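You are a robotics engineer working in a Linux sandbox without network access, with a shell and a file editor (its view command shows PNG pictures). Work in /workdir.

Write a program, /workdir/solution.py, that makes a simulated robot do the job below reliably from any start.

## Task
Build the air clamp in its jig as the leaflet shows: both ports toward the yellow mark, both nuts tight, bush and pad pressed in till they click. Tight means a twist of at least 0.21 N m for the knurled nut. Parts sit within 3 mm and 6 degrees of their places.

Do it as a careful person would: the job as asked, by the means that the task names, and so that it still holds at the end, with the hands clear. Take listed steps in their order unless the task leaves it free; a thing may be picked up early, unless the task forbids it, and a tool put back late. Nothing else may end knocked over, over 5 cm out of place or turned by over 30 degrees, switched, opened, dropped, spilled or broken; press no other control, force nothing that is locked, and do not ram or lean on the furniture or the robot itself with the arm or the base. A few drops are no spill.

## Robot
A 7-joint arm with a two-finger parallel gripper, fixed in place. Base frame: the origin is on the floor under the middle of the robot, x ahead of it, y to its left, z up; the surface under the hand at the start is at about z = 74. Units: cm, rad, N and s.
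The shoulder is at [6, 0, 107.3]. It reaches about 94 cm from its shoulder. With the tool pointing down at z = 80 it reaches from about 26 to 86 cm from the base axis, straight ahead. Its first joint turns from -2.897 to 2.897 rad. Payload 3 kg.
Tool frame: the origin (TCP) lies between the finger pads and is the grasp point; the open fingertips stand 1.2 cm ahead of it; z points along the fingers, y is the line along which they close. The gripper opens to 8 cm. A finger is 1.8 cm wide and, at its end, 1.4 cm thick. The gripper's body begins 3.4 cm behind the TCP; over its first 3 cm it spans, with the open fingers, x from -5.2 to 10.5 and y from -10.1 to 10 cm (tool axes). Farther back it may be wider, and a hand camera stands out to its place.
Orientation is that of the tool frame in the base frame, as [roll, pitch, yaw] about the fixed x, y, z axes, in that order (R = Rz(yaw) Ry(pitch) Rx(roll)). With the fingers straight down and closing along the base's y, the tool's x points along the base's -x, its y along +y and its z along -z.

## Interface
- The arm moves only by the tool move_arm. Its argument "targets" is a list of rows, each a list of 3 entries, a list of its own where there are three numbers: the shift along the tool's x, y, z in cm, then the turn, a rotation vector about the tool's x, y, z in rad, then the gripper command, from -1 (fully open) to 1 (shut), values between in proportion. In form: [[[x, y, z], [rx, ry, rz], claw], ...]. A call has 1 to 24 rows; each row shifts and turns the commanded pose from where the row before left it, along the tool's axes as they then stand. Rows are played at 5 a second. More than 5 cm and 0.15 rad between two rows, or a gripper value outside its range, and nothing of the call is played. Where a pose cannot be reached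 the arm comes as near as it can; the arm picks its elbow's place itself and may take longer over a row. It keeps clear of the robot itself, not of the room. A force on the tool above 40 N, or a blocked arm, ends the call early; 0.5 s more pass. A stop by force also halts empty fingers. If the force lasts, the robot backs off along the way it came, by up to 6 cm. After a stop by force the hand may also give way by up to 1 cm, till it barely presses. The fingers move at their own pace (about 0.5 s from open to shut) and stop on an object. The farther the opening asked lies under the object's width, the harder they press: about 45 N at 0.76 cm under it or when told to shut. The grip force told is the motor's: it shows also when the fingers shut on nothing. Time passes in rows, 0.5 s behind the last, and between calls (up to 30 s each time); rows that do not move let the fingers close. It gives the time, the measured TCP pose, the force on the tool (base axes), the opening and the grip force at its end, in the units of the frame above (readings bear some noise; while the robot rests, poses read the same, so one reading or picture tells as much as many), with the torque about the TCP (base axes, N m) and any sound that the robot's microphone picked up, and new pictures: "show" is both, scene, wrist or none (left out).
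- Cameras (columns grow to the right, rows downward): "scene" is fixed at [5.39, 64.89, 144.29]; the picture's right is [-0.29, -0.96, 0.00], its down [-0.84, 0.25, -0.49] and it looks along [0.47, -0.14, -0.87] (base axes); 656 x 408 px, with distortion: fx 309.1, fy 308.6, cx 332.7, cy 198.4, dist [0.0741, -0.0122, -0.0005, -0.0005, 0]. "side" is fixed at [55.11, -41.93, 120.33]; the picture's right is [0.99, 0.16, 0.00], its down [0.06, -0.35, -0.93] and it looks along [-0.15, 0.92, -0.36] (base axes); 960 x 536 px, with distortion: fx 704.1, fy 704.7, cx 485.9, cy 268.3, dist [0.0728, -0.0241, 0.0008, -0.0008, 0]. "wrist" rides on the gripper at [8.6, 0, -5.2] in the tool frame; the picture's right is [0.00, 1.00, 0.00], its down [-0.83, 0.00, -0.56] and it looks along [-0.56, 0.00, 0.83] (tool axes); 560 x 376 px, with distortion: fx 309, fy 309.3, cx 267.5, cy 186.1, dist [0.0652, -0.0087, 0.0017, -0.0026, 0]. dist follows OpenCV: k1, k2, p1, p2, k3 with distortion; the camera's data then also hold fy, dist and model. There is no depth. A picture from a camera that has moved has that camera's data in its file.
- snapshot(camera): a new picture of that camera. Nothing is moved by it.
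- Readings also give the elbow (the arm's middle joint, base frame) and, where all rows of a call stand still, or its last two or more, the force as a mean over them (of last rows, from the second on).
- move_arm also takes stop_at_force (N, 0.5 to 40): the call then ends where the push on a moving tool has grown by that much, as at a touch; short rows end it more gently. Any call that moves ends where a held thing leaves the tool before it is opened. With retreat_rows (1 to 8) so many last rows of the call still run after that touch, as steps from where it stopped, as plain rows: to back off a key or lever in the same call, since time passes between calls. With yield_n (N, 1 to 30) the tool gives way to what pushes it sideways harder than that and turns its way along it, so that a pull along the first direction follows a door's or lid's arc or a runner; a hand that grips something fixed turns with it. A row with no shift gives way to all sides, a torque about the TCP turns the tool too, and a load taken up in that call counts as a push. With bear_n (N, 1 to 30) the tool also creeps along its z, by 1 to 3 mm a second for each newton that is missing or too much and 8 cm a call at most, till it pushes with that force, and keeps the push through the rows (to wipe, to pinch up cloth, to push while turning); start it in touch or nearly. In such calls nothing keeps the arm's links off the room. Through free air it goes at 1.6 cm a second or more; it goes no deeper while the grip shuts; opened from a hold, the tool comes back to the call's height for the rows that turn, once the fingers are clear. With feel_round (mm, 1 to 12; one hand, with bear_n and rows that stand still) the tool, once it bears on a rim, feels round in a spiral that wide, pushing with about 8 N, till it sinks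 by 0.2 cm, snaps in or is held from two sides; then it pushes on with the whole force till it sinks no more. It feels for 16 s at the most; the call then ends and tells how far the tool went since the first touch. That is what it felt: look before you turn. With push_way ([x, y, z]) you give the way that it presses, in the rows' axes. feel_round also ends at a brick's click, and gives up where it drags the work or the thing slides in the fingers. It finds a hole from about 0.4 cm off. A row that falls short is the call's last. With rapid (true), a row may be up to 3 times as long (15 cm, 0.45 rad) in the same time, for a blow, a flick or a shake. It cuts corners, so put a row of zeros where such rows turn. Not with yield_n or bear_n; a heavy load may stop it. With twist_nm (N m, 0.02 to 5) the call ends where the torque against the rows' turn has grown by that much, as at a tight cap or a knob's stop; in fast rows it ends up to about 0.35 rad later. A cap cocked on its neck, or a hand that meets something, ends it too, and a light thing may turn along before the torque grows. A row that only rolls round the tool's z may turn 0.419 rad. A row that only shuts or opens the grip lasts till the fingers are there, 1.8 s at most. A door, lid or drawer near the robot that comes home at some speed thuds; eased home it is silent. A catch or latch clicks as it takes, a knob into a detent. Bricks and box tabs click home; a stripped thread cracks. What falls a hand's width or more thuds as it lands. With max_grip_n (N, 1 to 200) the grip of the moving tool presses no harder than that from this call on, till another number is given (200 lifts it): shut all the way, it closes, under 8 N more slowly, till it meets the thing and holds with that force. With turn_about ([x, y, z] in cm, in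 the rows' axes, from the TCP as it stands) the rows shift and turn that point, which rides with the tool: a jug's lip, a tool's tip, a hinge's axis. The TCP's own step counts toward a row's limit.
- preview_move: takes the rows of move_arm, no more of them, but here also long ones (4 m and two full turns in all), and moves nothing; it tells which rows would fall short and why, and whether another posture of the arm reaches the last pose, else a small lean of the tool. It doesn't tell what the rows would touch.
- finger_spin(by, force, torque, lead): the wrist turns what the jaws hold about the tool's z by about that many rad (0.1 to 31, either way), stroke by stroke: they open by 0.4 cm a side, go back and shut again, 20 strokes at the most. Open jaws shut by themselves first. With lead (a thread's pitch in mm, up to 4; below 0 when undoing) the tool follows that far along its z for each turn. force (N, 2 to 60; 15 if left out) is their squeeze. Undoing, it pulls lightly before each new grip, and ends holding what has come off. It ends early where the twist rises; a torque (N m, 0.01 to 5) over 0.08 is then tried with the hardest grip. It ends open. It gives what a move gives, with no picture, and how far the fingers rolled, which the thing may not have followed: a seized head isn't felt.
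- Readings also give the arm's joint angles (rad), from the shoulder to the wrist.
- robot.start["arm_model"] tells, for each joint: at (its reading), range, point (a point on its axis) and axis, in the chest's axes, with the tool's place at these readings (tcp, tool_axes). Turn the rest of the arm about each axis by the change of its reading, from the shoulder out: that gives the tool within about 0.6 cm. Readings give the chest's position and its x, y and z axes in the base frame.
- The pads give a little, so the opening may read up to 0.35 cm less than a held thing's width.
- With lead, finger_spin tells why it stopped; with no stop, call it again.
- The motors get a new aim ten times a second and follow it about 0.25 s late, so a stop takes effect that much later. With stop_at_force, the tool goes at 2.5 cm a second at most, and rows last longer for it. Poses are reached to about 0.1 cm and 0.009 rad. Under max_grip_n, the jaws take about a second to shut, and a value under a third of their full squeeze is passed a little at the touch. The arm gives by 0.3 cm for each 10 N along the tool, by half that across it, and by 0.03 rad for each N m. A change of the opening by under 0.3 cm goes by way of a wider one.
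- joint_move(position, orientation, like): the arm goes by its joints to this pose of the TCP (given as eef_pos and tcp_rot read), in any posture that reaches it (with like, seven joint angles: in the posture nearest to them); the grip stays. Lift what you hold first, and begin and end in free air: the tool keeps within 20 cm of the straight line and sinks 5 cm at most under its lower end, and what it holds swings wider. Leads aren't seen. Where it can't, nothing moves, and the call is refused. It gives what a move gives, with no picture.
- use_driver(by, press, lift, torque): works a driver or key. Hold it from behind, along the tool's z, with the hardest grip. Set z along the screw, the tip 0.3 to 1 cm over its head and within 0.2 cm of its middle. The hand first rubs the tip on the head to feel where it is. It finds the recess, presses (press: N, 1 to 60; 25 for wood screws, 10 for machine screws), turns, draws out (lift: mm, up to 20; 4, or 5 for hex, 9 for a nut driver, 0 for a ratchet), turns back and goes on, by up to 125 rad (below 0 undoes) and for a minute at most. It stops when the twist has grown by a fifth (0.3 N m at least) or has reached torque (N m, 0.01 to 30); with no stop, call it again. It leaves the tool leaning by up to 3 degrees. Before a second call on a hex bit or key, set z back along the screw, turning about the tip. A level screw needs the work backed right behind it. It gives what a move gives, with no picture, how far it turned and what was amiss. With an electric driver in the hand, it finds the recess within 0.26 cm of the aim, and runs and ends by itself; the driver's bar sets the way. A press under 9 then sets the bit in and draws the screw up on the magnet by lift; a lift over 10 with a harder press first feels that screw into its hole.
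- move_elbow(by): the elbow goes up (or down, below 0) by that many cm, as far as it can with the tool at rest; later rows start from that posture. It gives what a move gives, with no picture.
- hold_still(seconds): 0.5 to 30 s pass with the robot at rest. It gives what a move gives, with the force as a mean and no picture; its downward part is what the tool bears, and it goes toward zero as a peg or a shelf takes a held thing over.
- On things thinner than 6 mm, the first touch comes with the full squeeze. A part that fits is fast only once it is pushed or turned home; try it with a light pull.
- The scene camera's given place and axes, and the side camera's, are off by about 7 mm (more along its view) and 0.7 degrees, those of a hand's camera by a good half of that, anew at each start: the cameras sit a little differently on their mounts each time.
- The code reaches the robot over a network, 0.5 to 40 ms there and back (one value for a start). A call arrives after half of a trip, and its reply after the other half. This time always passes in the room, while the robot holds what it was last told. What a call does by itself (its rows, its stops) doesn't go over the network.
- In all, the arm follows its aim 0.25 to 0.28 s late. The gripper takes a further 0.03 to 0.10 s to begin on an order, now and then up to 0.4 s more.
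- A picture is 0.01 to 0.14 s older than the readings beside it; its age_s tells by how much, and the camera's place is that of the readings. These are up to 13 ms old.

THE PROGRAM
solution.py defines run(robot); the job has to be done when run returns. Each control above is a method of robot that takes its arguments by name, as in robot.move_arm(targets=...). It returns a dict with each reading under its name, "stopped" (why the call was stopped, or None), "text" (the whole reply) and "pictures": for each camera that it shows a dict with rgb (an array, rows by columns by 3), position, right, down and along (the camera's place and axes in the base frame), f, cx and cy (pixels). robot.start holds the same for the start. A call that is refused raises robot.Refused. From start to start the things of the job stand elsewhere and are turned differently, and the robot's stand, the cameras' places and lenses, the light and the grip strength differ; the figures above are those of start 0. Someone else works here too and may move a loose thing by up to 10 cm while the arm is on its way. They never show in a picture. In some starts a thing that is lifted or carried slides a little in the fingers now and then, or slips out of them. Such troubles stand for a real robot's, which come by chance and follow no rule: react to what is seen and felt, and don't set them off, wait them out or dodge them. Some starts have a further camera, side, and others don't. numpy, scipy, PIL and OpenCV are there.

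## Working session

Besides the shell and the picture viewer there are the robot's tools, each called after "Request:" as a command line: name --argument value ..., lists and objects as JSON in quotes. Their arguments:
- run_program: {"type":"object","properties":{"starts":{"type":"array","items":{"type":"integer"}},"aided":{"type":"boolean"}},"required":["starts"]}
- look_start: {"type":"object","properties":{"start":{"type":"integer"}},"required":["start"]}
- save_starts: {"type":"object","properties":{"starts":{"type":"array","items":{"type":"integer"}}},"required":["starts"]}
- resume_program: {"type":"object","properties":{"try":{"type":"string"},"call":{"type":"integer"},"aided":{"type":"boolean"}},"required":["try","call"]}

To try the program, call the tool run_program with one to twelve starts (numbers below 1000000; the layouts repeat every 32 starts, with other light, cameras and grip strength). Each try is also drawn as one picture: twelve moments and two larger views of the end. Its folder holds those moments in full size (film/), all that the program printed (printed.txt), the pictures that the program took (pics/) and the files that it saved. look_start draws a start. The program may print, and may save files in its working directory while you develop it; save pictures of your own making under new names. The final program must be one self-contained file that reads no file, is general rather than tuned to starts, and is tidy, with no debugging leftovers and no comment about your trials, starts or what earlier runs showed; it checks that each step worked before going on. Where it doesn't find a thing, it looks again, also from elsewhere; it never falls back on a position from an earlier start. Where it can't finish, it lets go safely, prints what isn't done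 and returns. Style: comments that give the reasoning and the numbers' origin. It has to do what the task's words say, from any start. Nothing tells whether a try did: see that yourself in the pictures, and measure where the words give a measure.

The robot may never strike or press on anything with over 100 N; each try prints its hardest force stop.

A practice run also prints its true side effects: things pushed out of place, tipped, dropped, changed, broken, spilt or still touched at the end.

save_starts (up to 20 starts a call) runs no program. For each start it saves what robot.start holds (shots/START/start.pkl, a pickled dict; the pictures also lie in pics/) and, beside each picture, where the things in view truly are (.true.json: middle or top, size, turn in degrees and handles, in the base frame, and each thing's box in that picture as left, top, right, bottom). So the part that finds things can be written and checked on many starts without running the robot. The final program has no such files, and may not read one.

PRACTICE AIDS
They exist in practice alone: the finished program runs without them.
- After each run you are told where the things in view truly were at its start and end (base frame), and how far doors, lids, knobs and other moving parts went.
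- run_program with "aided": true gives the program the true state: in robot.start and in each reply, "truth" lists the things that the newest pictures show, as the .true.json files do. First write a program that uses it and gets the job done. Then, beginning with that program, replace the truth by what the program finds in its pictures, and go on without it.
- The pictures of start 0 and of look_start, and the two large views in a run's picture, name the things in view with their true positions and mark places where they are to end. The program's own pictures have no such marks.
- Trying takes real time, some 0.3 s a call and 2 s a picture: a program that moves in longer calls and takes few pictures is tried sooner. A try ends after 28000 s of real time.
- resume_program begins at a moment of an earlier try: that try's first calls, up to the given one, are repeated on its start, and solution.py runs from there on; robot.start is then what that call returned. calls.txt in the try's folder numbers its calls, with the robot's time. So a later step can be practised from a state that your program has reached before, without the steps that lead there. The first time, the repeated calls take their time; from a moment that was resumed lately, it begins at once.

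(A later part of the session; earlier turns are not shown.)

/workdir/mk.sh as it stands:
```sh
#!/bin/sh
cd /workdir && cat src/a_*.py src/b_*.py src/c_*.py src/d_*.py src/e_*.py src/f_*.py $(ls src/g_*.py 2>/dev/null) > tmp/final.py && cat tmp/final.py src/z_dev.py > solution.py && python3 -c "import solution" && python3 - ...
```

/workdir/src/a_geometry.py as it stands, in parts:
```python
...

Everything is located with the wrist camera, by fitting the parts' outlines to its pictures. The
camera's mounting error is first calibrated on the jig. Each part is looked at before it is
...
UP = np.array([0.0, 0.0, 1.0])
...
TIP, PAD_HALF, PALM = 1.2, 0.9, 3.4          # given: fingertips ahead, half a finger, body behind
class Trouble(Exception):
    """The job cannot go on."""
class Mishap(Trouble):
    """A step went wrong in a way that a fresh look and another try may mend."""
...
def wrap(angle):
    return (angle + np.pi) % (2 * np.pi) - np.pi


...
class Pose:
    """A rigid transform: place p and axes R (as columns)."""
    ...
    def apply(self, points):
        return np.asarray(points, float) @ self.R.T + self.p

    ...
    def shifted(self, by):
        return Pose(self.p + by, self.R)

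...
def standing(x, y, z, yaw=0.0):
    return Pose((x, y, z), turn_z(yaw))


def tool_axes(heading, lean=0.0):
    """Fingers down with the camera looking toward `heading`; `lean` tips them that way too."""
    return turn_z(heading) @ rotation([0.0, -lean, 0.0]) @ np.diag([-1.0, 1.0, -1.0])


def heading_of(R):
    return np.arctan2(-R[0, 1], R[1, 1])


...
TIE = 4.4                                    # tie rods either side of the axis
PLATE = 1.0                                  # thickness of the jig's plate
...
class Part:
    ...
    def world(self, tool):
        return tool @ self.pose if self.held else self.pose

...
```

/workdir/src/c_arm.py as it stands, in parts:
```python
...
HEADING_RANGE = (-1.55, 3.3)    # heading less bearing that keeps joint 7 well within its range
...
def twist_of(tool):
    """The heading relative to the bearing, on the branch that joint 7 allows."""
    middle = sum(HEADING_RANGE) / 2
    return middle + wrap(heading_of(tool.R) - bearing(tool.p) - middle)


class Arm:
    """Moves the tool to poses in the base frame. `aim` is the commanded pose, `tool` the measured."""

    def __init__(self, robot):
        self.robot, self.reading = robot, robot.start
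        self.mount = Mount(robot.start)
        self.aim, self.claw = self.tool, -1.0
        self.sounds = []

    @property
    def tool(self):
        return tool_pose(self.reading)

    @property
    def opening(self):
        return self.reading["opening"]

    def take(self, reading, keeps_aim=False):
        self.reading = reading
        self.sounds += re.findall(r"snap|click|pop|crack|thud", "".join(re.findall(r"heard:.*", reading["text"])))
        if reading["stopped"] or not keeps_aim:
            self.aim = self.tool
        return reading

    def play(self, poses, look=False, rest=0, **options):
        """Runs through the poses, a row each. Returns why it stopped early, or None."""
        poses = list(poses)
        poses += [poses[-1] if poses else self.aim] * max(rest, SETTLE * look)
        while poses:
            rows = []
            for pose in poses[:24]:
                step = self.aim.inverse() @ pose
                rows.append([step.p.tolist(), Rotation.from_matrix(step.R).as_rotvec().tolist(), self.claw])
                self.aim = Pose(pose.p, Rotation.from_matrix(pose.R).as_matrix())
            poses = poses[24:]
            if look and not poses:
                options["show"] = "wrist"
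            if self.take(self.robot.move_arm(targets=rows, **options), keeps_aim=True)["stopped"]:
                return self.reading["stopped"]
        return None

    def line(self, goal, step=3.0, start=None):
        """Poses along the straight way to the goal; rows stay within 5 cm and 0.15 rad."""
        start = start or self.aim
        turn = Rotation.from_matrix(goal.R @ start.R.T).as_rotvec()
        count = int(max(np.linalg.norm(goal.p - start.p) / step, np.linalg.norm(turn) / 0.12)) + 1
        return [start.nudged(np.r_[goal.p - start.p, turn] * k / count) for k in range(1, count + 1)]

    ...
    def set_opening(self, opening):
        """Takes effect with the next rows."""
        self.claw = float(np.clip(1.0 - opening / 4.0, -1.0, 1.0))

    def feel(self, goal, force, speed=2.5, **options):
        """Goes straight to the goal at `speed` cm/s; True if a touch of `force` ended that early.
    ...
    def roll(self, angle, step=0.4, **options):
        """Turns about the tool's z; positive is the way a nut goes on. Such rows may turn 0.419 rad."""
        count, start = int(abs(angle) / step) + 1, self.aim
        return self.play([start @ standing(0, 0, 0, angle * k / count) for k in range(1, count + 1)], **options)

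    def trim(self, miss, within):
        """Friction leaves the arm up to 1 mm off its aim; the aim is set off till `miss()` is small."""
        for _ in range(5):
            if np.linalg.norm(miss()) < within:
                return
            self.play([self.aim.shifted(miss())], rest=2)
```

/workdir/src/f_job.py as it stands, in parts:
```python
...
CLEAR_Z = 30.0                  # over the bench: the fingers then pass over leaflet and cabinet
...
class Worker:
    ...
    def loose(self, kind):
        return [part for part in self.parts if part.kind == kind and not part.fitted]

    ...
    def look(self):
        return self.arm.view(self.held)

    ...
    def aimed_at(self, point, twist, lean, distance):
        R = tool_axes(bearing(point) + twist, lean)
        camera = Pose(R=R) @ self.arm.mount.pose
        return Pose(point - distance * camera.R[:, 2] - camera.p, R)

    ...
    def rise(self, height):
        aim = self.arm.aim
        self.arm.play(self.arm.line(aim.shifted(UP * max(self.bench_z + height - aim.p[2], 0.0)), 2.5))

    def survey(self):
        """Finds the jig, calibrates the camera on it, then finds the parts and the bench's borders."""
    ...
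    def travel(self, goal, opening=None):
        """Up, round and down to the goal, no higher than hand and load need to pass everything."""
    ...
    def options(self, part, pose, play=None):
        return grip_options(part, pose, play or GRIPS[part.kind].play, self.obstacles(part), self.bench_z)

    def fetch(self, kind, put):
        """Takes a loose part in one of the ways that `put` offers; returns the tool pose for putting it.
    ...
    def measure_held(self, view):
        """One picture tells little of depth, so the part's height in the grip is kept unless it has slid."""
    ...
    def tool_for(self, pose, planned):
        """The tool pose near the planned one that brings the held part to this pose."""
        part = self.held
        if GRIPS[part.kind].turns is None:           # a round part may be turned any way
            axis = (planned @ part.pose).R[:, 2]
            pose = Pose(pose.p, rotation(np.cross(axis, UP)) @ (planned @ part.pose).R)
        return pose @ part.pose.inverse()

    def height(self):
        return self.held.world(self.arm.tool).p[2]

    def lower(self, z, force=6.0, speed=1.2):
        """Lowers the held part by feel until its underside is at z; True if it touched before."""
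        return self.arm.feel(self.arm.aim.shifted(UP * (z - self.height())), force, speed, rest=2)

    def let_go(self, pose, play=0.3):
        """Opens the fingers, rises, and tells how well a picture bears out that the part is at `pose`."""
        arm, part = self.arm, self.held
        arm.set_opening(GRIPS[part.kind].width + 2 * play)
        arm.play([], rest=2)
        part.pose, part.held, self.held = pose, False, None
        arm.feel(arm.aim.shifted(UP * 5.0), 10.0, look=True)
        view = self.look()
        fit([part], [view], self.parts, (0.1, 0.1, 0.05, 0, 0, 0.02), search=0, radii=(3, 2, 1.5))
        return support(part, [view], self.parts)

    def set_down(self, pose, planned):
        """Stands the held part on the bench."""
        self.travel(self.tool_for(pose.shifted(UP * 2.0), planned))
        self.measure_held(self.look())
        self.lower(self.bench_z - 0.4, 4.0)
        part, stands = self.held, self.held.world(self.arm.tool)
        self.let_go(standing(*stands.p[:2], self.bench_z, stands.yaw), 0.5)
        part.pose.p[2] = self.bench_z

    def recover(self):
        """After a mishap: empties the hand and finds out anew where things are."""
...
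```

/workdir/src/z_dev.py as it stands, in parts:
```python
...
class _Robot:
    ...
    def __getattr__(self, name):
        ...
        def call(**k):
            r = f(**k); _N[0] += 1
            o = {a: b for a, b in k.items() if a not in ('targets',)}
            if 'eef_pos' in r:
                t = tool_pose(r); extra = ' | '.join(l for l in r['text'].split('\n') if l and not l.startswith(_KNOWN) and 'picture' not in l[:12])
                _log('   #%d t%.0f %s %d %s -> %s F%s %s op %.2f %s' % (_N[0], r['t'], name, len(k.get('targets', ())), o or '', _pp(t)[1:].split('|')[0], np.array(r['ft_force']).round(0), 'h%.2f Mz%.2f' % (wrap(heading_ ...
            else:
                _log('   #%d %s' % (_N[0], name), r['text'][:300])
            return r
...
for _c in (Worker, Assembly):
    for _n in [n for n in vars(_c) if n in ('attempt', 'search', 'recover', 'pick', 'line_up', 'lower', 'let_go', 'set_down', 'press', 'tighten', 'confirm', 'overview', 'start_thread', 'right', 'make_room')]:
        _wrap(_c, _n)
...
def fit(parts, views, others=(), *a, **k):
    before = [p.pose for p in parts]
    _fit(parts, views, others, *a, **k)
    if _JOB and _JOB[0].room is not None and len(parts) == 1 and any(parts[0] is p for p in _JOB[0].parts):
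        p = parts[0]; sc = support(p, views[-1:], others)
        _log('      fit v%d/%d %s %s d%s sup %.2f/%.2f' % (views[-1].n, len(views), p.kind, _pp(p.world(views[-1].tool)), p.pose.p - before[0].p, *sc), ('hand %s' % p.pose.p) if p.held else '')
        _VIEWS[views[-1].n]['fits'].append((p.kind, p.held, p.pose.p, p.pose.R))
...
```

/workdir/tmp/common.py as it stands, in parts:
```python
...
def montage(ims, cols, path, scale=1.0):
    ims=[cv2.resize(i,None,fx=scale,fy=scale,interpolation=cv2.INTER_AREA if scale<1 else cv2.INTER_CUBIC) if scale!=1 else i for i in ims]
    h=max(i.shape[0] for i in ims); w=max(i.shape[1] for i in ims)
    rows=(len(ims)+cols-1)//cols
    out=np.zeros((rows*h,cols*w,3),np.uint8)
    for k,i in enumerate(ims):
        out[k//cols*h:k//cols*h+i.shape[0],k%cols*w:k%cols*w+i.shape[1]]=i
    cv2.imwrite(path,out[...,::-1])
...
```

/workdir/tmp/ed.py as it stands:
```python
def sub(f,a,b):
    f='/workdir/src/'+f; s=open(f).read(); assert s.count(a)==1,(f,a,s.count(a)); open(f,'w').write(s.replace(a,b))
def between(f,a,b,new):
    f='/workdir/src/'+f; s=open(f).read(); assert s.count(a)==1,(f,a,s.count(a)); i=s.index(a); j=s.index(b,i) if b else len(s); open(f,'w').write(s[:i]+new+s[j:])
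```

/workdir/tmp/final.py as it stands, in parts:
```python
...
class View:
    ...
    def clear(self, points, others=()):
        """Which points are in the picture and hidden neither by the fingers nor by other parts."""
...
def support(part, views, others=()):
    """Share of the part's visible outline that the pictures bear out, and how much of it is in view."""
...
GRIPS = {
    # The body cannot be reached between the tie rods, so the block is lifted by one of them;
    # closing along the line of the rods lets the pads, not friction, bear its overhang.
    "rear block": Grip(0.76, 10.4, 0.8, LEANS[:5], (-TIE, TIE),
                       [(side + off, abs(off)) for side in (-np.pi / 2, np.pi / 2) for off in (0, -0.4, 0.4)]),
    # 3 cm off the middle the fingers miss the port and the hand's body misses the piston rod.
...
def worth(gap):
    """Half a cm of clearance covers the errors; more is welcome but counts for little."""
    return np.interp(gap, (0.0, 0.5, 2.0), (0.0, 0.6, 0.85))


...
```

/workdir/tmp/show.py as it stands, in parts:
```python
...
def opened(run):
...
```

View /workdir/runs/013_start32/film.png

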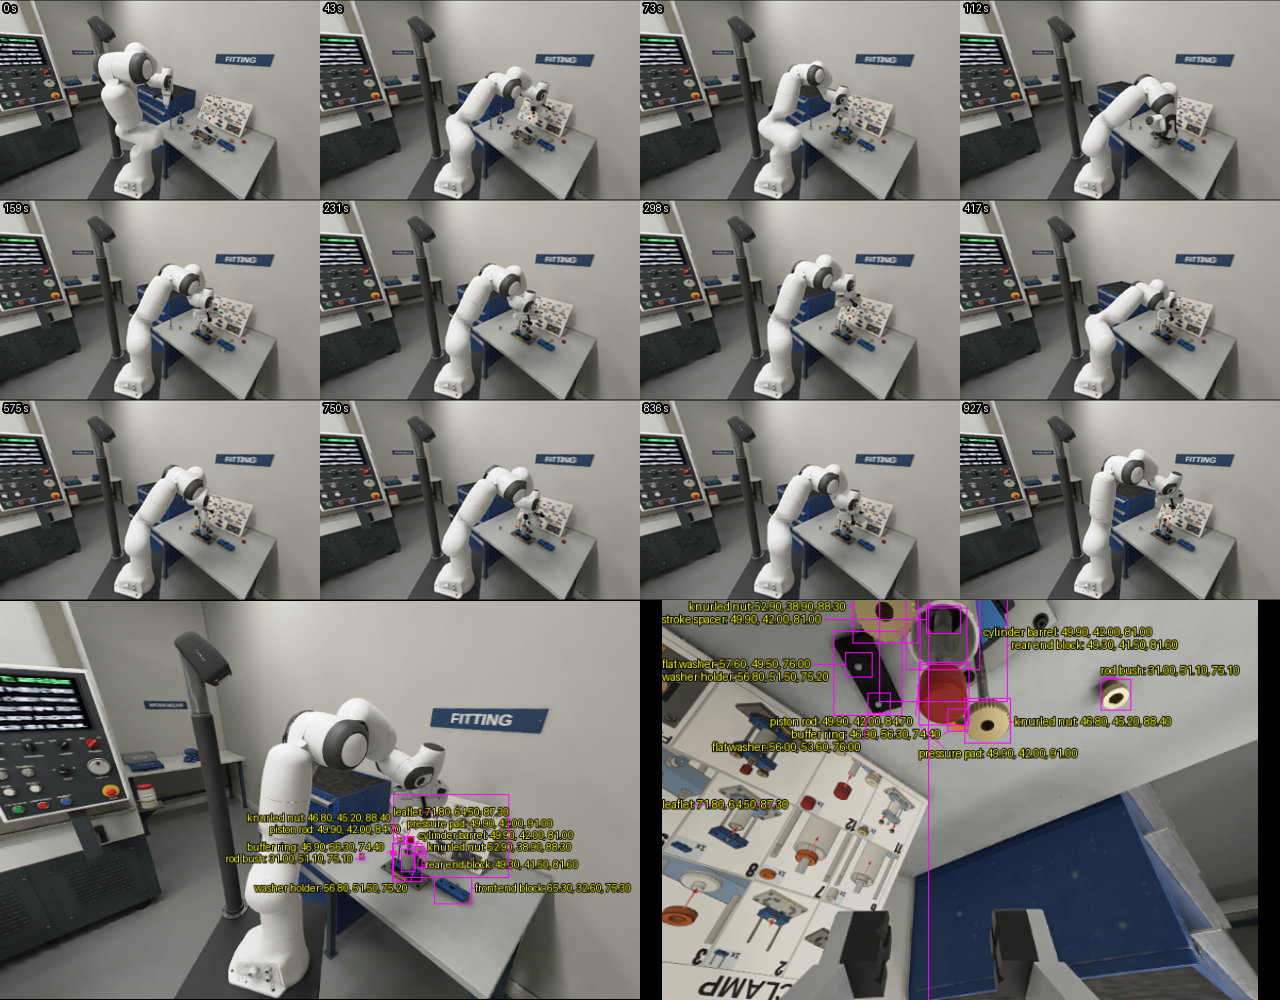

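```bash
cd /workdir && grep 'fit v.*nut.*yaw 45.0\|twist_nm\|attempt\|!!\|heard' runs/013_start32/log.txt | sed 's/   */ /g; s/| yaw.*d\[/d[/; s/move_arm//; s/{.twist_nm.: /tw/; s/stopped in row/STOP/' | cut -c1-130 | awk '/fit v/{printf "z=%s ", $6; next} {print}' | head -90
```

```text
> attempt first nut @0
z=88.05  #22 t520  5 tw0.15} -> -4.42 0.06 89.82 F[-1. 0. 1.] h2.16 Mz-0.05 op 2.85 
z=88.00  #28 t527  5 tw0.15} -> -4.38 0.04 89.81 F[-4. -1. 2.] h2.16 Mz0.01 op 2.89 
z=87.97  #34 t535  5 tw0.15} -> -4.36 -0.01 89.77 F[-2. 0. 3.] h2.16 Mz0.05 op 2.92 
z=87.93  #40 t542  5 tw0.15} -> -4.36 0.03 89.67 F[ 0. -0. -0.] h2.16 Mz0.02 op 2.92 
z=87.87  #46 t550  5 tw0.15} -> -4.39 0.00 89.66 F[ 1. -0. -0.] h2.16 Mz-0.01 op 2.86 
z=87.84  #52 t557  5 tw0.15} -> -4.37 0.03 89.60 F[-1. -2. -0.] h2.16 Mz0.03 op 2.91 
z=87.80  #58 t564  5 tw0.15} -> -4.38 0.01 89.58 F[ 1. -1. 2.] h2.16 Mz0.04 op 2.92 
z=87.78  #64 t572  5 tw0.15} -> -4.39 0.04 89.59 F[ 1. -3. -0.] h2.16 Mz-0.03 op 2.88 
z=87.74  #70 t579  5 tw0.15} -> -4.38 0.08 89.52 F[-1. -1. 3.] h2.16 Mz-0.02 op 2.84 
z=87.67  #76 t587  5 tw0.15} -> -4.37 0.01 89.47 F[-2. -1. 3.] h2.16 Mz-0.05 op 2.88 
z=87.63  #82 t594  5 tw0.15} -> -4.36 0.02 89.46 F[-2. -4. 3.] h2.16 Mz-0.05 op 2.92 
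z=87.60  #88 t602  5 tw0.15} -> -4.41 0.03 89.37 F[-1. -0. 0.] h2.16 Mz-0.02 op 2.85 
z=87.58  #94 t609  5 tw0.15} -> -4.37 0.05 89.28 F[-1. -2. 0.] h2.16 Mz-0.02 op 2.88 
z=87.54  #100 t616  5 tw0.15} -> -4.41 0.07 89.35 F[-3. -1. 3.] h2.16 Mz-0.04 op 2.91 
z=87.49  #106 t629  24 tw0.15} -> -4.35 0.07 89.23 F[-1. -1. -1.] h2.24 Mz0.02 op 2.91 
 #107 t630  1 tw0.15} -> -4.34 0.04 89.22 F[-2. -1. -1.] h2.17 Mz-0.02 op 2.91 
z=87.46  #113 t642  24 tw0.15} -> -4.38 0.05 89.21 F[-1. -1. 3.] h2.24 Mz0.01 op 2.89 
 #114 t642  1 tw0.15} -> -4.38 0.04 89.21 F[-2. -1. 4.] h2.17 Mz-0.03 op 2.89 
z=87.41 > attempt second nut @119
!! pick the nut is not where it was
z=88.05  #146 t715  5 tw0.15} -> 4.37 0.09 89.82 F[0. 0. 0.] h2.17 Mz-0.03 op 2.88 
z=87.99  #152 t723  5 tw0.15} -> 4.40 0.06 89.86 F[1. 1. 3.] h2.16 Mz-0.05 op 2.92 
z=87.96  #158 t730  5 tw0.15} -> 4.38 0.07 89.67 F[-0. -0. 1.] h2.17 Mz-0.03 op 2.89 
z=87.91  #164 t738  5 tw0.15} -> 4.37 0.06 89.70 F[0. 1. 0.] h2.17 Mz-0.02 op 2.88 
z=87.92  #170 t745  5 tw0.15} -> 4.36 0.08 89.70 F[0. 1. 3.] h2.17 Mz-0.01 op 2.93 
z=87.85  #176 t752  5 tw0.15} -> 4.39 0.05 89.69 F[ 0. -0. 3.] h2.16 Mz-0.03 op 2.91 
z=87.79  #182 t760  5 tw0.15} -> 4.38 0.03 89.55 F[ 0. -0. 1.] h2.17 Mz0.01 op 2.87 
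z=87.77  #188 t767  5 tw0.15} -> 4.37 0.06 89.59 F[-1. 0. 0.] h2.16 Mz0.00 op 2.88 
z=87.75  #194 t775  5 tw0.15} -> 4.35 0.04 89.47 F[-0. -1. 1.] h2.17 Mz0.00 op 2.94 
z=87.72  #200 t782  5 tw0.15} -> 4.40 -0.01 89.45 F[ 1. -0. 0.] h2.16 Mz0.03 op 2.92 
z=87.68  #206 t790  5 tw0.15} -> 4.41 0.02 89.50 F[-0. 0. 3.] h2.17 Mz0.01 op 2.82 
z=87.62  #212 t797  5 tw0.15} -> 4.35 0.05 89.45 F[0. 2. 2.] h2.16 Mz-0.04 op 2.86 
z=87.58  #218 t805  5 tw0.15} -> 4.37 0.02 89.34 F[0. 0. 0.] h2.16 Mz-0.01 op 2.93 
z=87.54  #224 t812  5 tw0.15} -> 4.37 0.08 89.36 F[-0. -1. 2.] h2.16 Mz0.01 op 2.90 
z=87.50  #230 t823  24 tw0.15} -> 4.37 0.02 89.31 F[-1. 0. 4.] h2.25 Mz-0.01 op 2.87 
 #231 t824  1 tw0.15} -> 4.36 0.04 89.31 F[-0. -4. 4.] h2.16 Mz-0.02 op 2.87 
z=87.46  #237 t836  24 tw0.15} -> 4.35 0.09 89.28 F[1. 1. 2.] h2.25 Mz-0.01 op 2.92 
 #238 t836  1 tw0.15} -> 4.35 0.09 89.28 F[-0. 1. 3.] h2.17 Mz0.02 op 2.92 
z=87.40  #244 t847  24 tw0.15} -> 4.38 0.02 89.22 F[-0. 1. -0.] h2.25 Mz-0.02 op 2.92 
 #245 t848  1 tw0.15} -> 4.37 0.06 89.22 F[ 1. -1. 3.] h2.17 Mz0.02 op 2.92 
z=87.40  #251 t859  24 tw0.15} -> 4.40 0.02 89.23 F[-0. -0. 3.] h2.24 Mz0.02 op 2.86 
 #252 t860  1 tw0.15} -> 4.40 0.02 89.23 F[ 0. -0. 0.] h2.17 Mz-0.04 op 2.86 
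z=87.34  #258 t867  24 tw0.15} -> 4.42 0.02 89.11 F[0. 1. 0.] h-2.47 Mz-0.06 op 2.90 STOP 5: the torque grew by the amount asked; the comm
 #259 t869  3 tw0.3} -> 4.42 0.02 89.11 F[-0. -0. 0.] h-2.49 Mz0.20 op 2.89 
 #260 t870  3 tw0.3} -> 4.42 0.01 89.11 F[ 0. -0. -0.] h-2.53 Mz0.18 op 2.89 
 #261 t871  3 tw0.3} -> 4.44 -0.02 89.11 F[-2. -0. -1.] h-2.55 Mz0.21 op 2.89 
 #262 t872  3 tw0.3} -> 4.43 -0.03 89.11 F[-0. -1. -0.] h-2.59 Mz0.27 op 2.89 
 #263 t873  3 tw0.3} -> 4.44 -0.04 89.11 F[ 0. -1. -0.] h-2.62 Mz0.22 op 2.89 
 #264 t874  3 tw0.3} -> 4.44 -0.04 89.11 F[-0. 0. 1.] h-2.64 Mz0.22 op 2.89 
 #265 t876  3 tw0.3} -> 4.44 -0.04 89.11 F[-1. 0. 0.] h-2.67 Mz0.31 op 2.89 
 #266 t877  3 tw0.3} -> 4.44 -0.04 89.11 F[ 0. 0. -3.] h-2.71 Mz0.28 op 2.89 
 #267 t878  3 tw0.3} -> 4.44 -0.04 89.11 F[-0. 1. 0.] h-2.73 Mz0.26 op 2.89 
 #268 t880  3 tw0.3} -> 4.44 -0.04 89.11 F[ 0. -1. -0.] h-2.75 Mz0.05 op 2.90 STOP 3: the torque grew by the amount asked; the com
 #269 t880  3 tw0.3} -> 4.44 -0.04 89.11 F[-0. 0. -0.] h-2.76 Mz0.05 op 2.90 STOP 2: the torque grew by the amount asked; the comm
 #270 t881  3 tw0.3} -> 4.44 -0.04 89.11 F[-0. -0. 0.] h-2.76 Mz-0.02 op 2.90 STOP 2: the torque grew by the amount asked; the com
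 #271 t882  3 tw0.3} -> 4.44 -0.04 89.11 F[ 1. -0. -0.] h-2.76 Mz0.05 op 2.89 STOP 2: the torque grew by the amount asked; the com
 #272 t883  3 tw0.3} -> 4.43 -0.05 89.11 F[-1. 1. 0.] h-2.77 Mz0.02 op 2.89 STOP 2: the torque grew by the amount asked; the comma
> attempt pad @274
 #288 t921  12 {'stop_at_force': 6.0} -> 0.11 0.00 91.94 F[-0. 0. 2.] op 2.49 heard: snap | STOP 11: the force on the tool changed
```

```bash
cd /workdir/tmp && cat > t21.py <<'E'
from show import *
D,get=opened(sys.argv[1]); ims=[]
for n in sys.argv[2:]:
    im=D['views'][int(n)]['reading']['pictures']['wrist']['rgb'].copy()
    cv2.putText(im,str(n),(4,18),0,0.6,(255,255,0),2); ims.append(im)
montage(ims,3,'o.png')
E
python3 t21.py 012_start35 58 62 66 68 76 80 88 92 99
```

```text
(no output)
```

View /workdir/tmp/o.png

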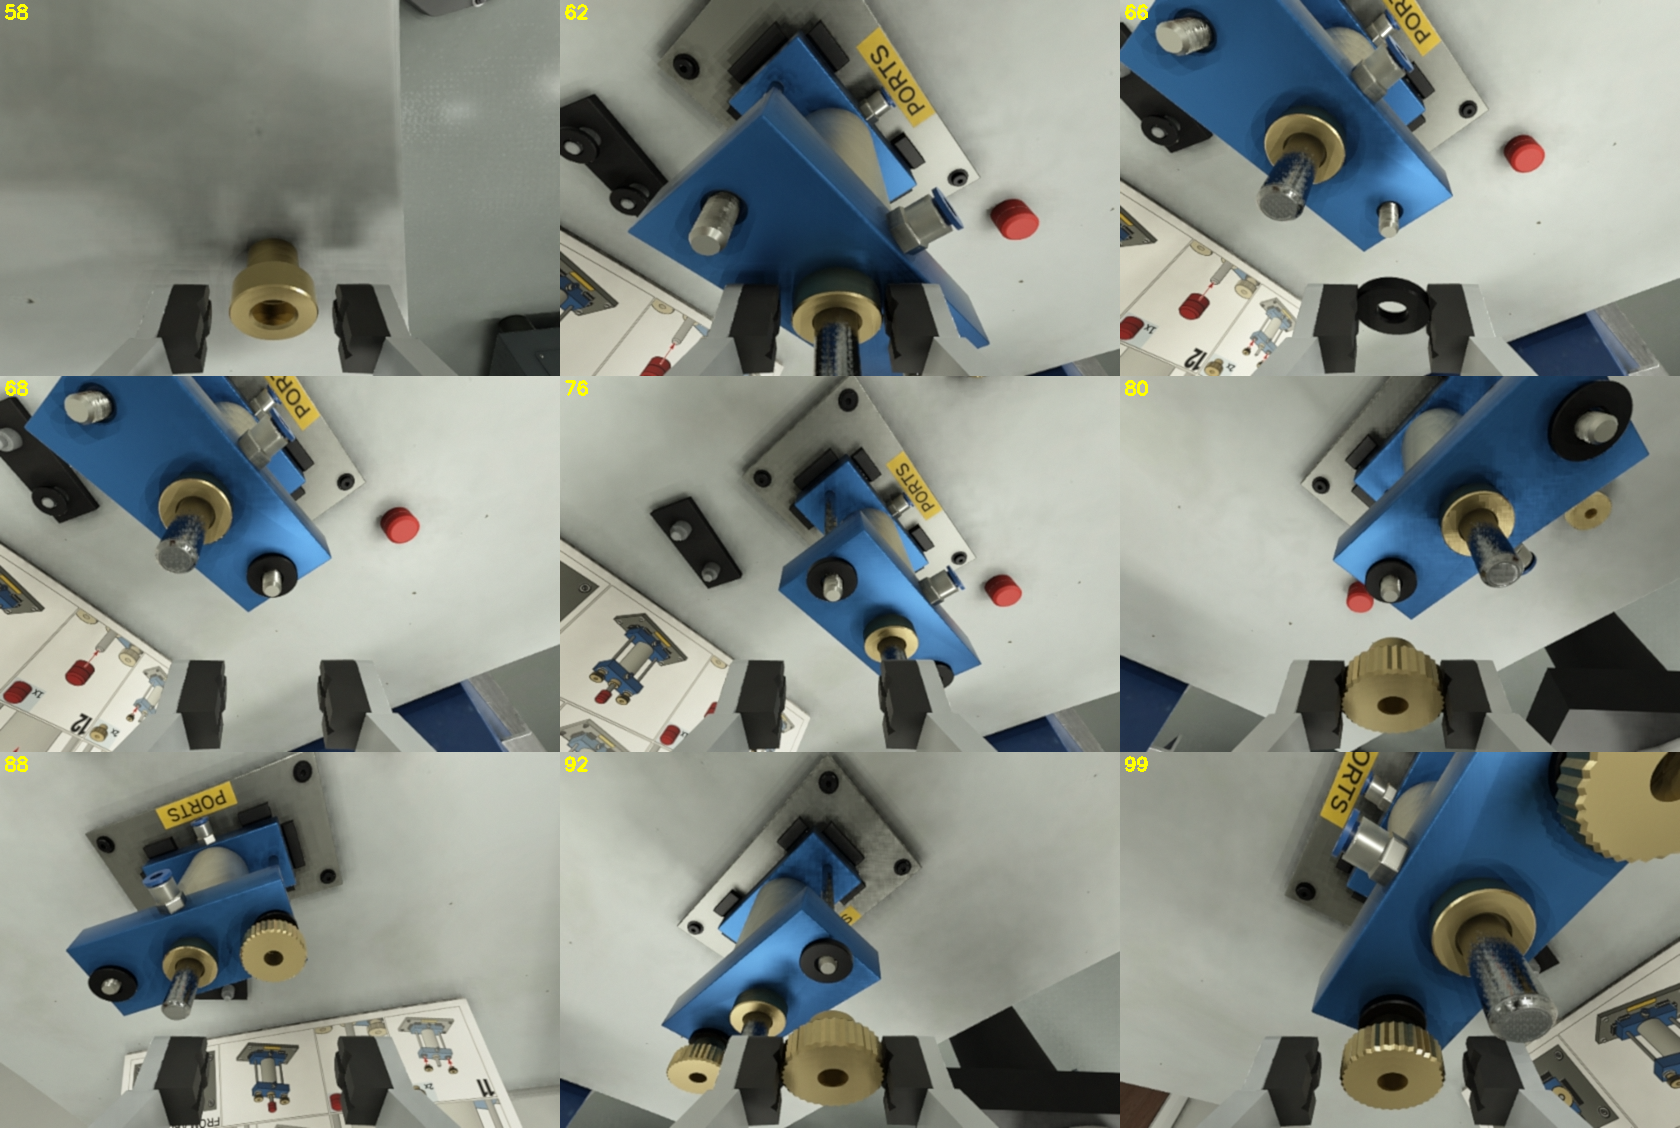

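```bash
cd /workdir && for s in 32 35; do grep '^< let_go\|^< lower' runs/012_start$s/log.txt | sed 's/< lower held (\S* \S* /z=/; s/| yaw.*)//; s/< let_go//; s/  */ /g' | tr '\n' ';'; echo; done; grep 'sup' runs/012_start35/log.txt | grep -v hand | awk '{printf "%s:%s ", $3, $NF}'; echo; grep 'hand' runs/012_start35/log.txt | sed 's/.*fit v\S* \(\S*\).*sup \(\S*\)\/.*/\1:\2/' | tr '\n' ' '
```

```text
z=74.95 True; [0.75 0.93];z=77.55 True; [0.76 0.88];z=76.94 True; [0.78 0.88];z=78.37 False; [0.55 0.49];z=86.03 False; [0.5 0.07];z=86.76 False; [1. 0.18];z=87.33 True;z=84.34 False; [0.98 0.79];z=86.93 True;z=85.55 True;z=85.55 True;z=85.54 True;z=85.44 False; [0.64 0.33];z=87.32 False; [0.78 0.49];z=87.30 False; [0.69 0.49];z=88.08 True; [0.01 1. ];z=87.63 False; [0.08 0.98];z=89.29 False;z=87.82 False;z=86.29 False;z=84.77 False; [0. 0.];
z=75.03 True; [0.77 0.93];z=77.61 True; [0.83 0.84];z=77.00 True; [0.84 1. ];z=78.41 True; [0.61 0.51];z=86.25 False; [0.88 0.18];z=86.96 False; [0.95 0.21];z=84.46 True; [0.93 0.73];z=85.59 True;z=85.41 True;z=85.38 True;z=85.38 False; [0.58 0.33];z=87.43 False; [0.81 0.46];z=88.11 True;z=87.33 False; [0.82 0.42];z=88.16 True; [0.72 1. ];z=88.16 True; [0.29 1. ];z=90.04 True;z=90.02 True;z=89.37 False;z=88.12 False; [0.6 0.88];
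rear:0.78/1.00 rear:0.72/0.87 rear:0.77/0.93 ring:0.88/1.00 ring:0.66/0.97 rear:0.84/0.40 rear:0.73/0.40 ring:0.83/0.84 barrel:0.74/1.00 barrel:0.43/0.81 rear:0.65/0.50 rear:0.71/0.43 barrel:0.84/1.00 piston:0.81/1.00 piston:0.77/0.90 barrel:0.90/0.67 barrel:0.83/0.66 piston:0.61/0.51 spacer:0.83/1.00 spacer:0.64/1.00 piston:0.63/0.55 piston:0.70/0.44 spacer:0.88/0.18 ring:0.88/1.00 ring:0.63/1.00 piston:0.64/0.47 piston:0.72/0.29 ring:0.95/0.21 front:0.90/0.90 front:0.42/0.58 rear:0.00/0.00 rear:0.00/0.00 front:0.93/0.73 bush:0.78/1.00 bush:0.67/1.00 piston:0.59/0.23 piston:0.78/0.13 bush:0.58/0.33 holder:1.00/0.86 holder:0.72/0.48 rear:0.59/0.16 rear:0.96/0.07 washer:0.81/0.46 holder:0.99/0.89 holder:0.72/0.82 rear:0.82/0.30 rear:0.89/0.27 rear:0.83/0.30 rear:0.93/0.27 washer:0.82/0.42 nut:0.74/1.00 nut:0.46/1.00 rear:0.67/0.17 rear:0.63/0.13 nut:0.72/1.00 nut:0.79/1.00 nut:0.48/1.00 rear:0.85/0.27 rear:0.89/0.26 nut:0.29/1.00 pad:0.87/1.00 pad:0.60/1.00 piston:0.57/0.20 piston:0.75/0.09 pad:0.60/0.88 
rear:0.76 rear:0.77 rear:0.81 rear:0.81 rear:0.78 rear:0.77 ring:0.71 ring:0.70 ring:0.67 ring:0.68 ring:0.73 ring:0.78 barrel:0.86 barrel:0.67 barrel:0.86 barrel:0.67 barrel:0.85 barrel:0.67 piston:0.82 piston:0.84 piston:0.84 piston:0.85 piston:0.84 piston:0.84 spacer:0.76 spacer:0.53 spacer:0.74 spacer:0.61 spacer:0.77 spacer:0.61 ring:0.73 ring:0.47 ring:0.72 ring:0.51 ring:0.68 ring:0.55 front:0.82 front:0.64 front:0.79 front:0.70 front:0.76 front:0.68 bush:0.74 bush:0.72 bush:0.73 bush:0.64 bush:0.74 bush:0.67 washer:0.42 washer:0.30 washer:0.42 washer:0.38 washer:0.47 washer:0.45 washer:0.67 washer:0.54 washer:0.62 washer:0.57 washer:0.62 washer:0.63 washer:0.61 washer:0.59 washer:0.61 washer:0.56 nut:0.63 nut:0.55 nut:0.63 nut:0.54 nut:0.69 nut:0.54 nut:0.62 nut:0.53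 nut:0.70 nut:0.60 nut:0.65 nut:0.57 pad:0.87 pad:0.60 pad:0.71 pad:0.60 pad:0.82 pad:0.61 
```

```bash
cd /workdir && cat > src/g_build.py <<'E'


# ------------------------------------------------------------------------------------ assembly

PITCH = 0.125                   # of the M8 tie rods
TORQUE = 0.3                    # N m: the 0.21 asked for, and more than three times the sensor's noise
STROKE = 1.95                   # any wider, and a finger would come within 7 mm of the piston rod
NUDGES = [(0, 0), (0, 0), (0.08, 0), (-0.08, 0), (0, 0.08), (0, -0.08)]   # about the error of a fit


class Assembly(Worker):
    """The leaflet's steps. The heights of the seats follow from the parts' sizes."""

    def __init__(self, robot):
        super().__init__(robot)
        self.built = {}

    def on(self, part, z, x=0.0):
        """A seat that follows the part as that is measured anew; the ports go toward the mark."""
        return lambda: standing(*part.pose.apply((x, 0, z)), self.jig.pose.yaw)

    def line_up(self, seat, put, entry, mates, nudge):
        """Holds the part 3 mm over the height `entry`, upright on the axis of `seat()`."""
        arm, views = self.arm, []

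        def place(gap):
            return Pose([*(seat().p[:2] + nudge), entry + gap], seat().R)

        for gap in (3.0, 0.3):
            goal = self.tool_for(place(gap), put)
            if not views:
                self.travel(goal)
            elif arm.feel(goal, 6.0, look=True) and self.height() > entry + 0.6:
                raise Mishap("the " + self.held.kind + " touched something above its place")
            views.append(self.look())
            self.measure_held(views[-1])
            for mate in mates:
                fit([mate], views, self.parts, (0.1, 0.1, 0, 0, 0, 0.01), search=0, radii=(3, 2, 1.5))
        arm.trim(lambda: (place(0.0).p - self.held.world(arm.tool).p) * (1, 1, 0), 0.045)

    def insert(self, kind, seat, entry, mates, end=None, slack=0.25, put=None):
        """Fetches a part and lowers it onto its seat, or to the height `end` if it is to slide the rest."""
        goal = seat().p[2] if end is None else end
        put = put or self.options(self.loose(kind)[0], Pose([*seat().p[:2], goal], seat().R), 0.25)
        tool = self.fetch(kind, put)
        self.arm.sounds.clear()
        for tries, nudge in enumerate(NUDGES):
            self.line_up(seat, tool, entry, mates, nudge)
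            self.lower(goal - 0.4 * (end is None), 6.0 + min(tries, 3))
            if self.height() < goal + slack:
                return self.held
            self.arm.feel(self.arm.aim.shifted(UP * (entry + 1.0 - self.height())), 15.0)
        raise Mishap("the " + kind + " does not go in")

    def leave(self, seat, play=0.3):
        """Lets go of the part on its seat and checks that it is there."""
        part = self.held
        self.let_go(seat, play)
        self.confirm(part)

    def confirm(self, part):
        """Looks from further sides, and from right above, while the part shows too little to tell."""
        part.fitted, views = True, []
        for twist in (None, 0.6, 2.2):
            if twist:
                self.travel(self.aimed_at(np.r_[part.pose.p[:2], part.top], twist, -0.4, self.jig.top + 29.0 - part.top))
            views.append(self.look())
            fit([part], views, self.parts, (0.1, 0.1, 0.05, 0, 0, 0.02), search=0, radii=(3, 2, 1.5))
            score, seen = support(part, views, self.parts)
            if score > 0.45 and seen > 0.25:
                break
        if score < 0.3:
            self.parts.remove(part)
            raise Mishap("the " + part.kind + " is not in its place")
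        self.built[part.kind] = part

    def press_home(self, seat, straddle):
        """Presses the held part in till it clicks: first in the grip, then with the fingertips."""
        arm, part = self.arm, self.held
        for force in (12.0, 17.0):                   # from about 20 N on the part slides in the fingers
            if not arm.clicked:
                self.lower(self.height() - 0.9, force, 0.5)
        upright = tool_axes(heading_of(arm.aim.R))
        self.let_go(seat)
        if not arm.clicked:
            self.travel(Pose([*seat.p[:2], part.top + TIP + 1.0], upright), straddle)
            for force in (20.0, 32.0):
                if not arm.clicked:
                    arm.feel(Pose([*seat.p[:2], part.top + TIP - 1.2], upright), force, 0.6, rest=2)
            arm.play(arm.line(arm.aim.shifted(UP * 6.0), 1.0))
        if not arm.clicked:
            raise Trouble("the " + part.kind + " does not click in")
        self.confirm(part)

    def screw_down(self, seat):
        """Runs the held nut down from the rod's tip and tightens it.

        finger_spin takes strokes of over 2.5 rad, which would swing a finger into the piston rod.
        """
        arm, nut = self.arm, self.held
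        start, over_nut = arm.tool, arm.tool.p[2] - self.height()
        arm.roll(STROKE, bear_n=3.0)
        nut.pose, nut.held, self.held = standing(*seat.p[:2], self.height()), False, None
        strokes = (nut.pose.p[2] - seat.p[2]) / PITCH * 2 * np.pi / STROKE
        for stroke in range(int(strokes) + 14):      # two more turns for the thread to catch, and to spare
            nut.pose.p[2] -= PITCH * STROKE / (2 * np.pi) * bool(stroke)
            arm.set_opening(GRIPS["nut"].width + 0.8)
            arm.play([arm.aim, Pose([*start.p[:2], nut.pose.p[2] + over_nut], arm.aim.R)])
            arm.roll(wrap(heading_of(arm.aim.R) - heading_of(start.R)), look=stroke % 3 == 0)
            if stroke % 3 == 0:
                view = self.look()
                fit([nut], [view], self.parts, (0, 0, 0.2, 0, 0, 0), search=0, radii=(4, 3, 2, 1.5))
                if support(nut, [view], self.parts)[0] < 0.2:
                    self.parts.remove(nut)
                    raise Mishap("the nut has come off the rod")
            arm.claw = 1.0
            arm.play([arm.aim, arm.aim, arm.aim.shifted(-0.06 * UP)])    # 2 N keep it on the thread
            # The torque rises by 0.5 N m per rad and a stop takes 0.3 s, so the last turn goes slowly.
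            near = nut.pose.p[2] < seat.p[2] + PITCH
            if arm.roll(STROKE, 0.085 if near else 0.4, twist_nm=TORQUE / 2) and self.tighten():
                break
        else:
            raise Trouble("a nut does not come tight")
        arm.set_opening(GRIPS["nut"].width + 0.8)
        arm.play([], rest=2)
        arm.play(arm.line(arm.aim.shifted(UP * 5.0), 1.0), look=True)
        if nut.pose.p[2] > seat.p[2] + 0.25:
            raise Trouble("a nut has seized above its seat")
        self.confirm(nut)

    def tighten(self):
        """Turns on to the full torque. The nut is tight if a second try meets that torque at once."""
        arm = self.arm
        left = STROKE / 2 + 0.2 + np.arcsin(np.sin(2 * (heading_of(arm.aim.R) - self.jig.pose.yaw))) / 2
        off = (heading_of(arm.aim.R) - self.jig.pose.yaw + np.pi / 2) % np.pi - np.pi / 2
        left = STROKE / 2 + off
        if left < 0.25 or not arm.roll(min(left, 0.9), 0.04, twist_nm=TORQUE):
            return False
        before = heading_of(arm.tool.R)
        return bool(arm.roll(0.16, 0.02, twist_nm=TORQUE)) and abs(wrap(before - heading_of(arm.tool.R))) < 0.12

    # ---- the steps

    def rear_block(self):
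        seat = self.on(self.jig, PLATE)
        self.insert("rear block", seat, self.jig.top, [])
        self.leave(seat())

    def first_ring(self):
        rear = self.built["rear block"]
        seat = self.on(rear, 2.6)
        self.insert("ring", seat, rear.pose.p[2] + 3.2, [rear])
        self.leave(seat(), 0.2)

    def barrel(self):
        rear = self.built["rear block"]
        seat = self.on(rear, 2.0)
        self.insert("barrel", seat, self.built["ring"].top, [rear])
        self.leave(seat())

    def piston(self):
        barrel = self.built["barrel"]
        seat = self.on(barrel, 1.4)
        self.insert("piston", seat, barrel.top, [barrel])
        self.leave(seat())

    def onto_rod(self, kind, z):
        """The part is led down the piston rod until the palm is 6 mm from the rod's tip."""
        piston = self.built["piston"]
        seat = self.on(piston, z)
        self.insert(kind, seat, piston.top, [piston], piston.top + 0.6 - PALM - TIP - GRIPS[kind].tips)
        self.leave(seat())

    def front_block(self):
        rear = self.built["rear block"]
        seat = self.on(rear, 9.4)
        self.insert("front block", seat, self.built["piston"].top, [rear])
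        self.leave(seat())

    def bush(self):
        piston, front = self.built["piston"], self.built["front block"]
        seat = self.on(piston, front.top - 1.4 - piston.pose.p[2])
        self.insert("bush", seat, piston.top, [piston], slack=0.5)
        self.press_home(seat(), 1.5)

    def washer(self, x):
        """The fingertips reach below the washer, so it is let go 3 mm over the block."""
        rear = self.built["rear block"]
        seat = self.on(rear, 12.0, x)
        self.insert("washer", seat, rear.top, [rear], seat().p[2] + 0.3)
        self.leave(seat())

    def nut(self, x):
        """The hand stands upright, so that its strokes lie evenly about the line of the rods."""
        rear = self.built["rear block"]
        tip = self.on(rear, 13.1, x)
        tools = [GRIPS["nut"].tool(tip(), 0.0, tip().yaw + side + STROKE / 2, 0.0) for side in (0.0, np.pi)]
        tool = min(tools, key=lambda tool: abs(twist_of(tool) - STROKE / 2 - sum(HEADING_RANGE) / 2))
        self.insert("nut", tip, rear.top, [rear], put={0.0: (worth(np.inf), tool)})
        self.screw_down(self.on(rear, 12.4, x)())

    def pad(self):
        piston = self.built["piston"]
        seat = self.on(piston, 11.6)
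        self.insert("pad", seat, piston.top, [piston], slack=0.5)
        self.press_home(seat(), 0.6)

    def steps(self):
        return [("rear block", self.rear_block), ("first ring", self.first_ring), ("barrel", self.barrel),
                ("piston", self.piston), ("spacer", partial(self.onto_rod, "spacer", 1.6)),
                ("second ring", partial(self.onto_rod, "ring", 3.6)), ("front block", self.front_block),
                ("bush", self.bush), ("first washer", partial(self.washer, -TIE)),
                ("second washer", partial(self.washer, TIE)), ("first nut", partial(self.nut, -TIE)),
                ("second nut", partial(self.nut, TIE)), ("pad", self.pad)]

    def attempt(self, name, step):
        for left in range(4, -1, -1):
            try:
                return step()
            except Mishap as mishap:
                if not left:
                    raise
                print(f"{name}: {mishap}; trying again.")
                self.recover()


def run(robot):
    job = Assembly(robot)
    steps = job.steps()
    try:
        job.survey()
        while steps:
            job.attempt(*steps[0])
            steps.pop(0)
        job.rise(CLEAR_Z)
    except Trouble as trouble:
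        print(f"Stopped: {trouble}. Not done: {', '.join(name for name, _ in steps)}.")
E
cd tmp && python3 - <<'E'
from ed import *
sub('g_build.py','''        left = STROKE / 2 + 0.2 + np.arcsin(np.sin(2 * (heading_of(arm.aim.R) - self.jig.pose.yaw))) / 2
''','')
sub('c_arm.py','''    def take(self''','''    @property
    def clicked(self):
        """Whether the last sound of a press fit was that of its going home."""
        return bool(self.sounds) and self.sounds[-1] != "pop"

    def take(self''')
sub('c_arm.py','r"snap|click|pop|crack|thud"','r"snap|click|pop"')
sub('c_arm.py','self.play([self.aim.shifted(miss())], rest=2)','self.play([self.aim.shifted(0.6 * miss())], rest=2)')
between('f_job.py','    def let_go(','    def set_down','''    def let_go(self, pose, play=0.3):
        """Takes the load off the part, opens the fingers and rises; the part is then at about `pose`."""
        arm, part = self.arm, self.held
        if arm.aim.p[2] < arm.tool.p[2] - 0.12:
            arm.play([Pose([*arm.aim.p[:2], arm.tool.p[2]], arm.aim.R)], rest=1)
        arm.set_opening(GRIPS[part.kind].width + 2 * play)
        arm.play([], rest=2)
        part.pose, part.held, self.held = pose, False, None
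        if arm.feel(arm.aim.shifted(UP * 5.0), 10.0, look=True):
            raise Mishap("the hand caught on something as it left the " + part.kind)

''')
sub('f_job.py','''        part, stands = self.held, self.held.world(self.arm.tool)
        self.let_go(standing(*stands.p[:2], self.bench_z, stands.yaw), 0.5)
        part.pose.p[2] = self.bench_z
''','''        stands = self.held.world(self.arm.tool)
        self.let_go(standing(*stands.p[:2], self.bench_z, stands.yaw), 0.5)
''')
sub('z_dev.py',"r['opening'], extra))","r['opening'], extra), 'aim%s' % ((_JOB[0].arm.aim.p - t.p) @ _JOB[0].jig.pose.R) if _JOB[0].jig and not r['stopped'] else '')")
sub('z_dev.py',"'press', 'tighten'","'press_home', 'screw_down', 'tighten'")
E
cd .. && ./mk.sh
```

```text
(no output)
```

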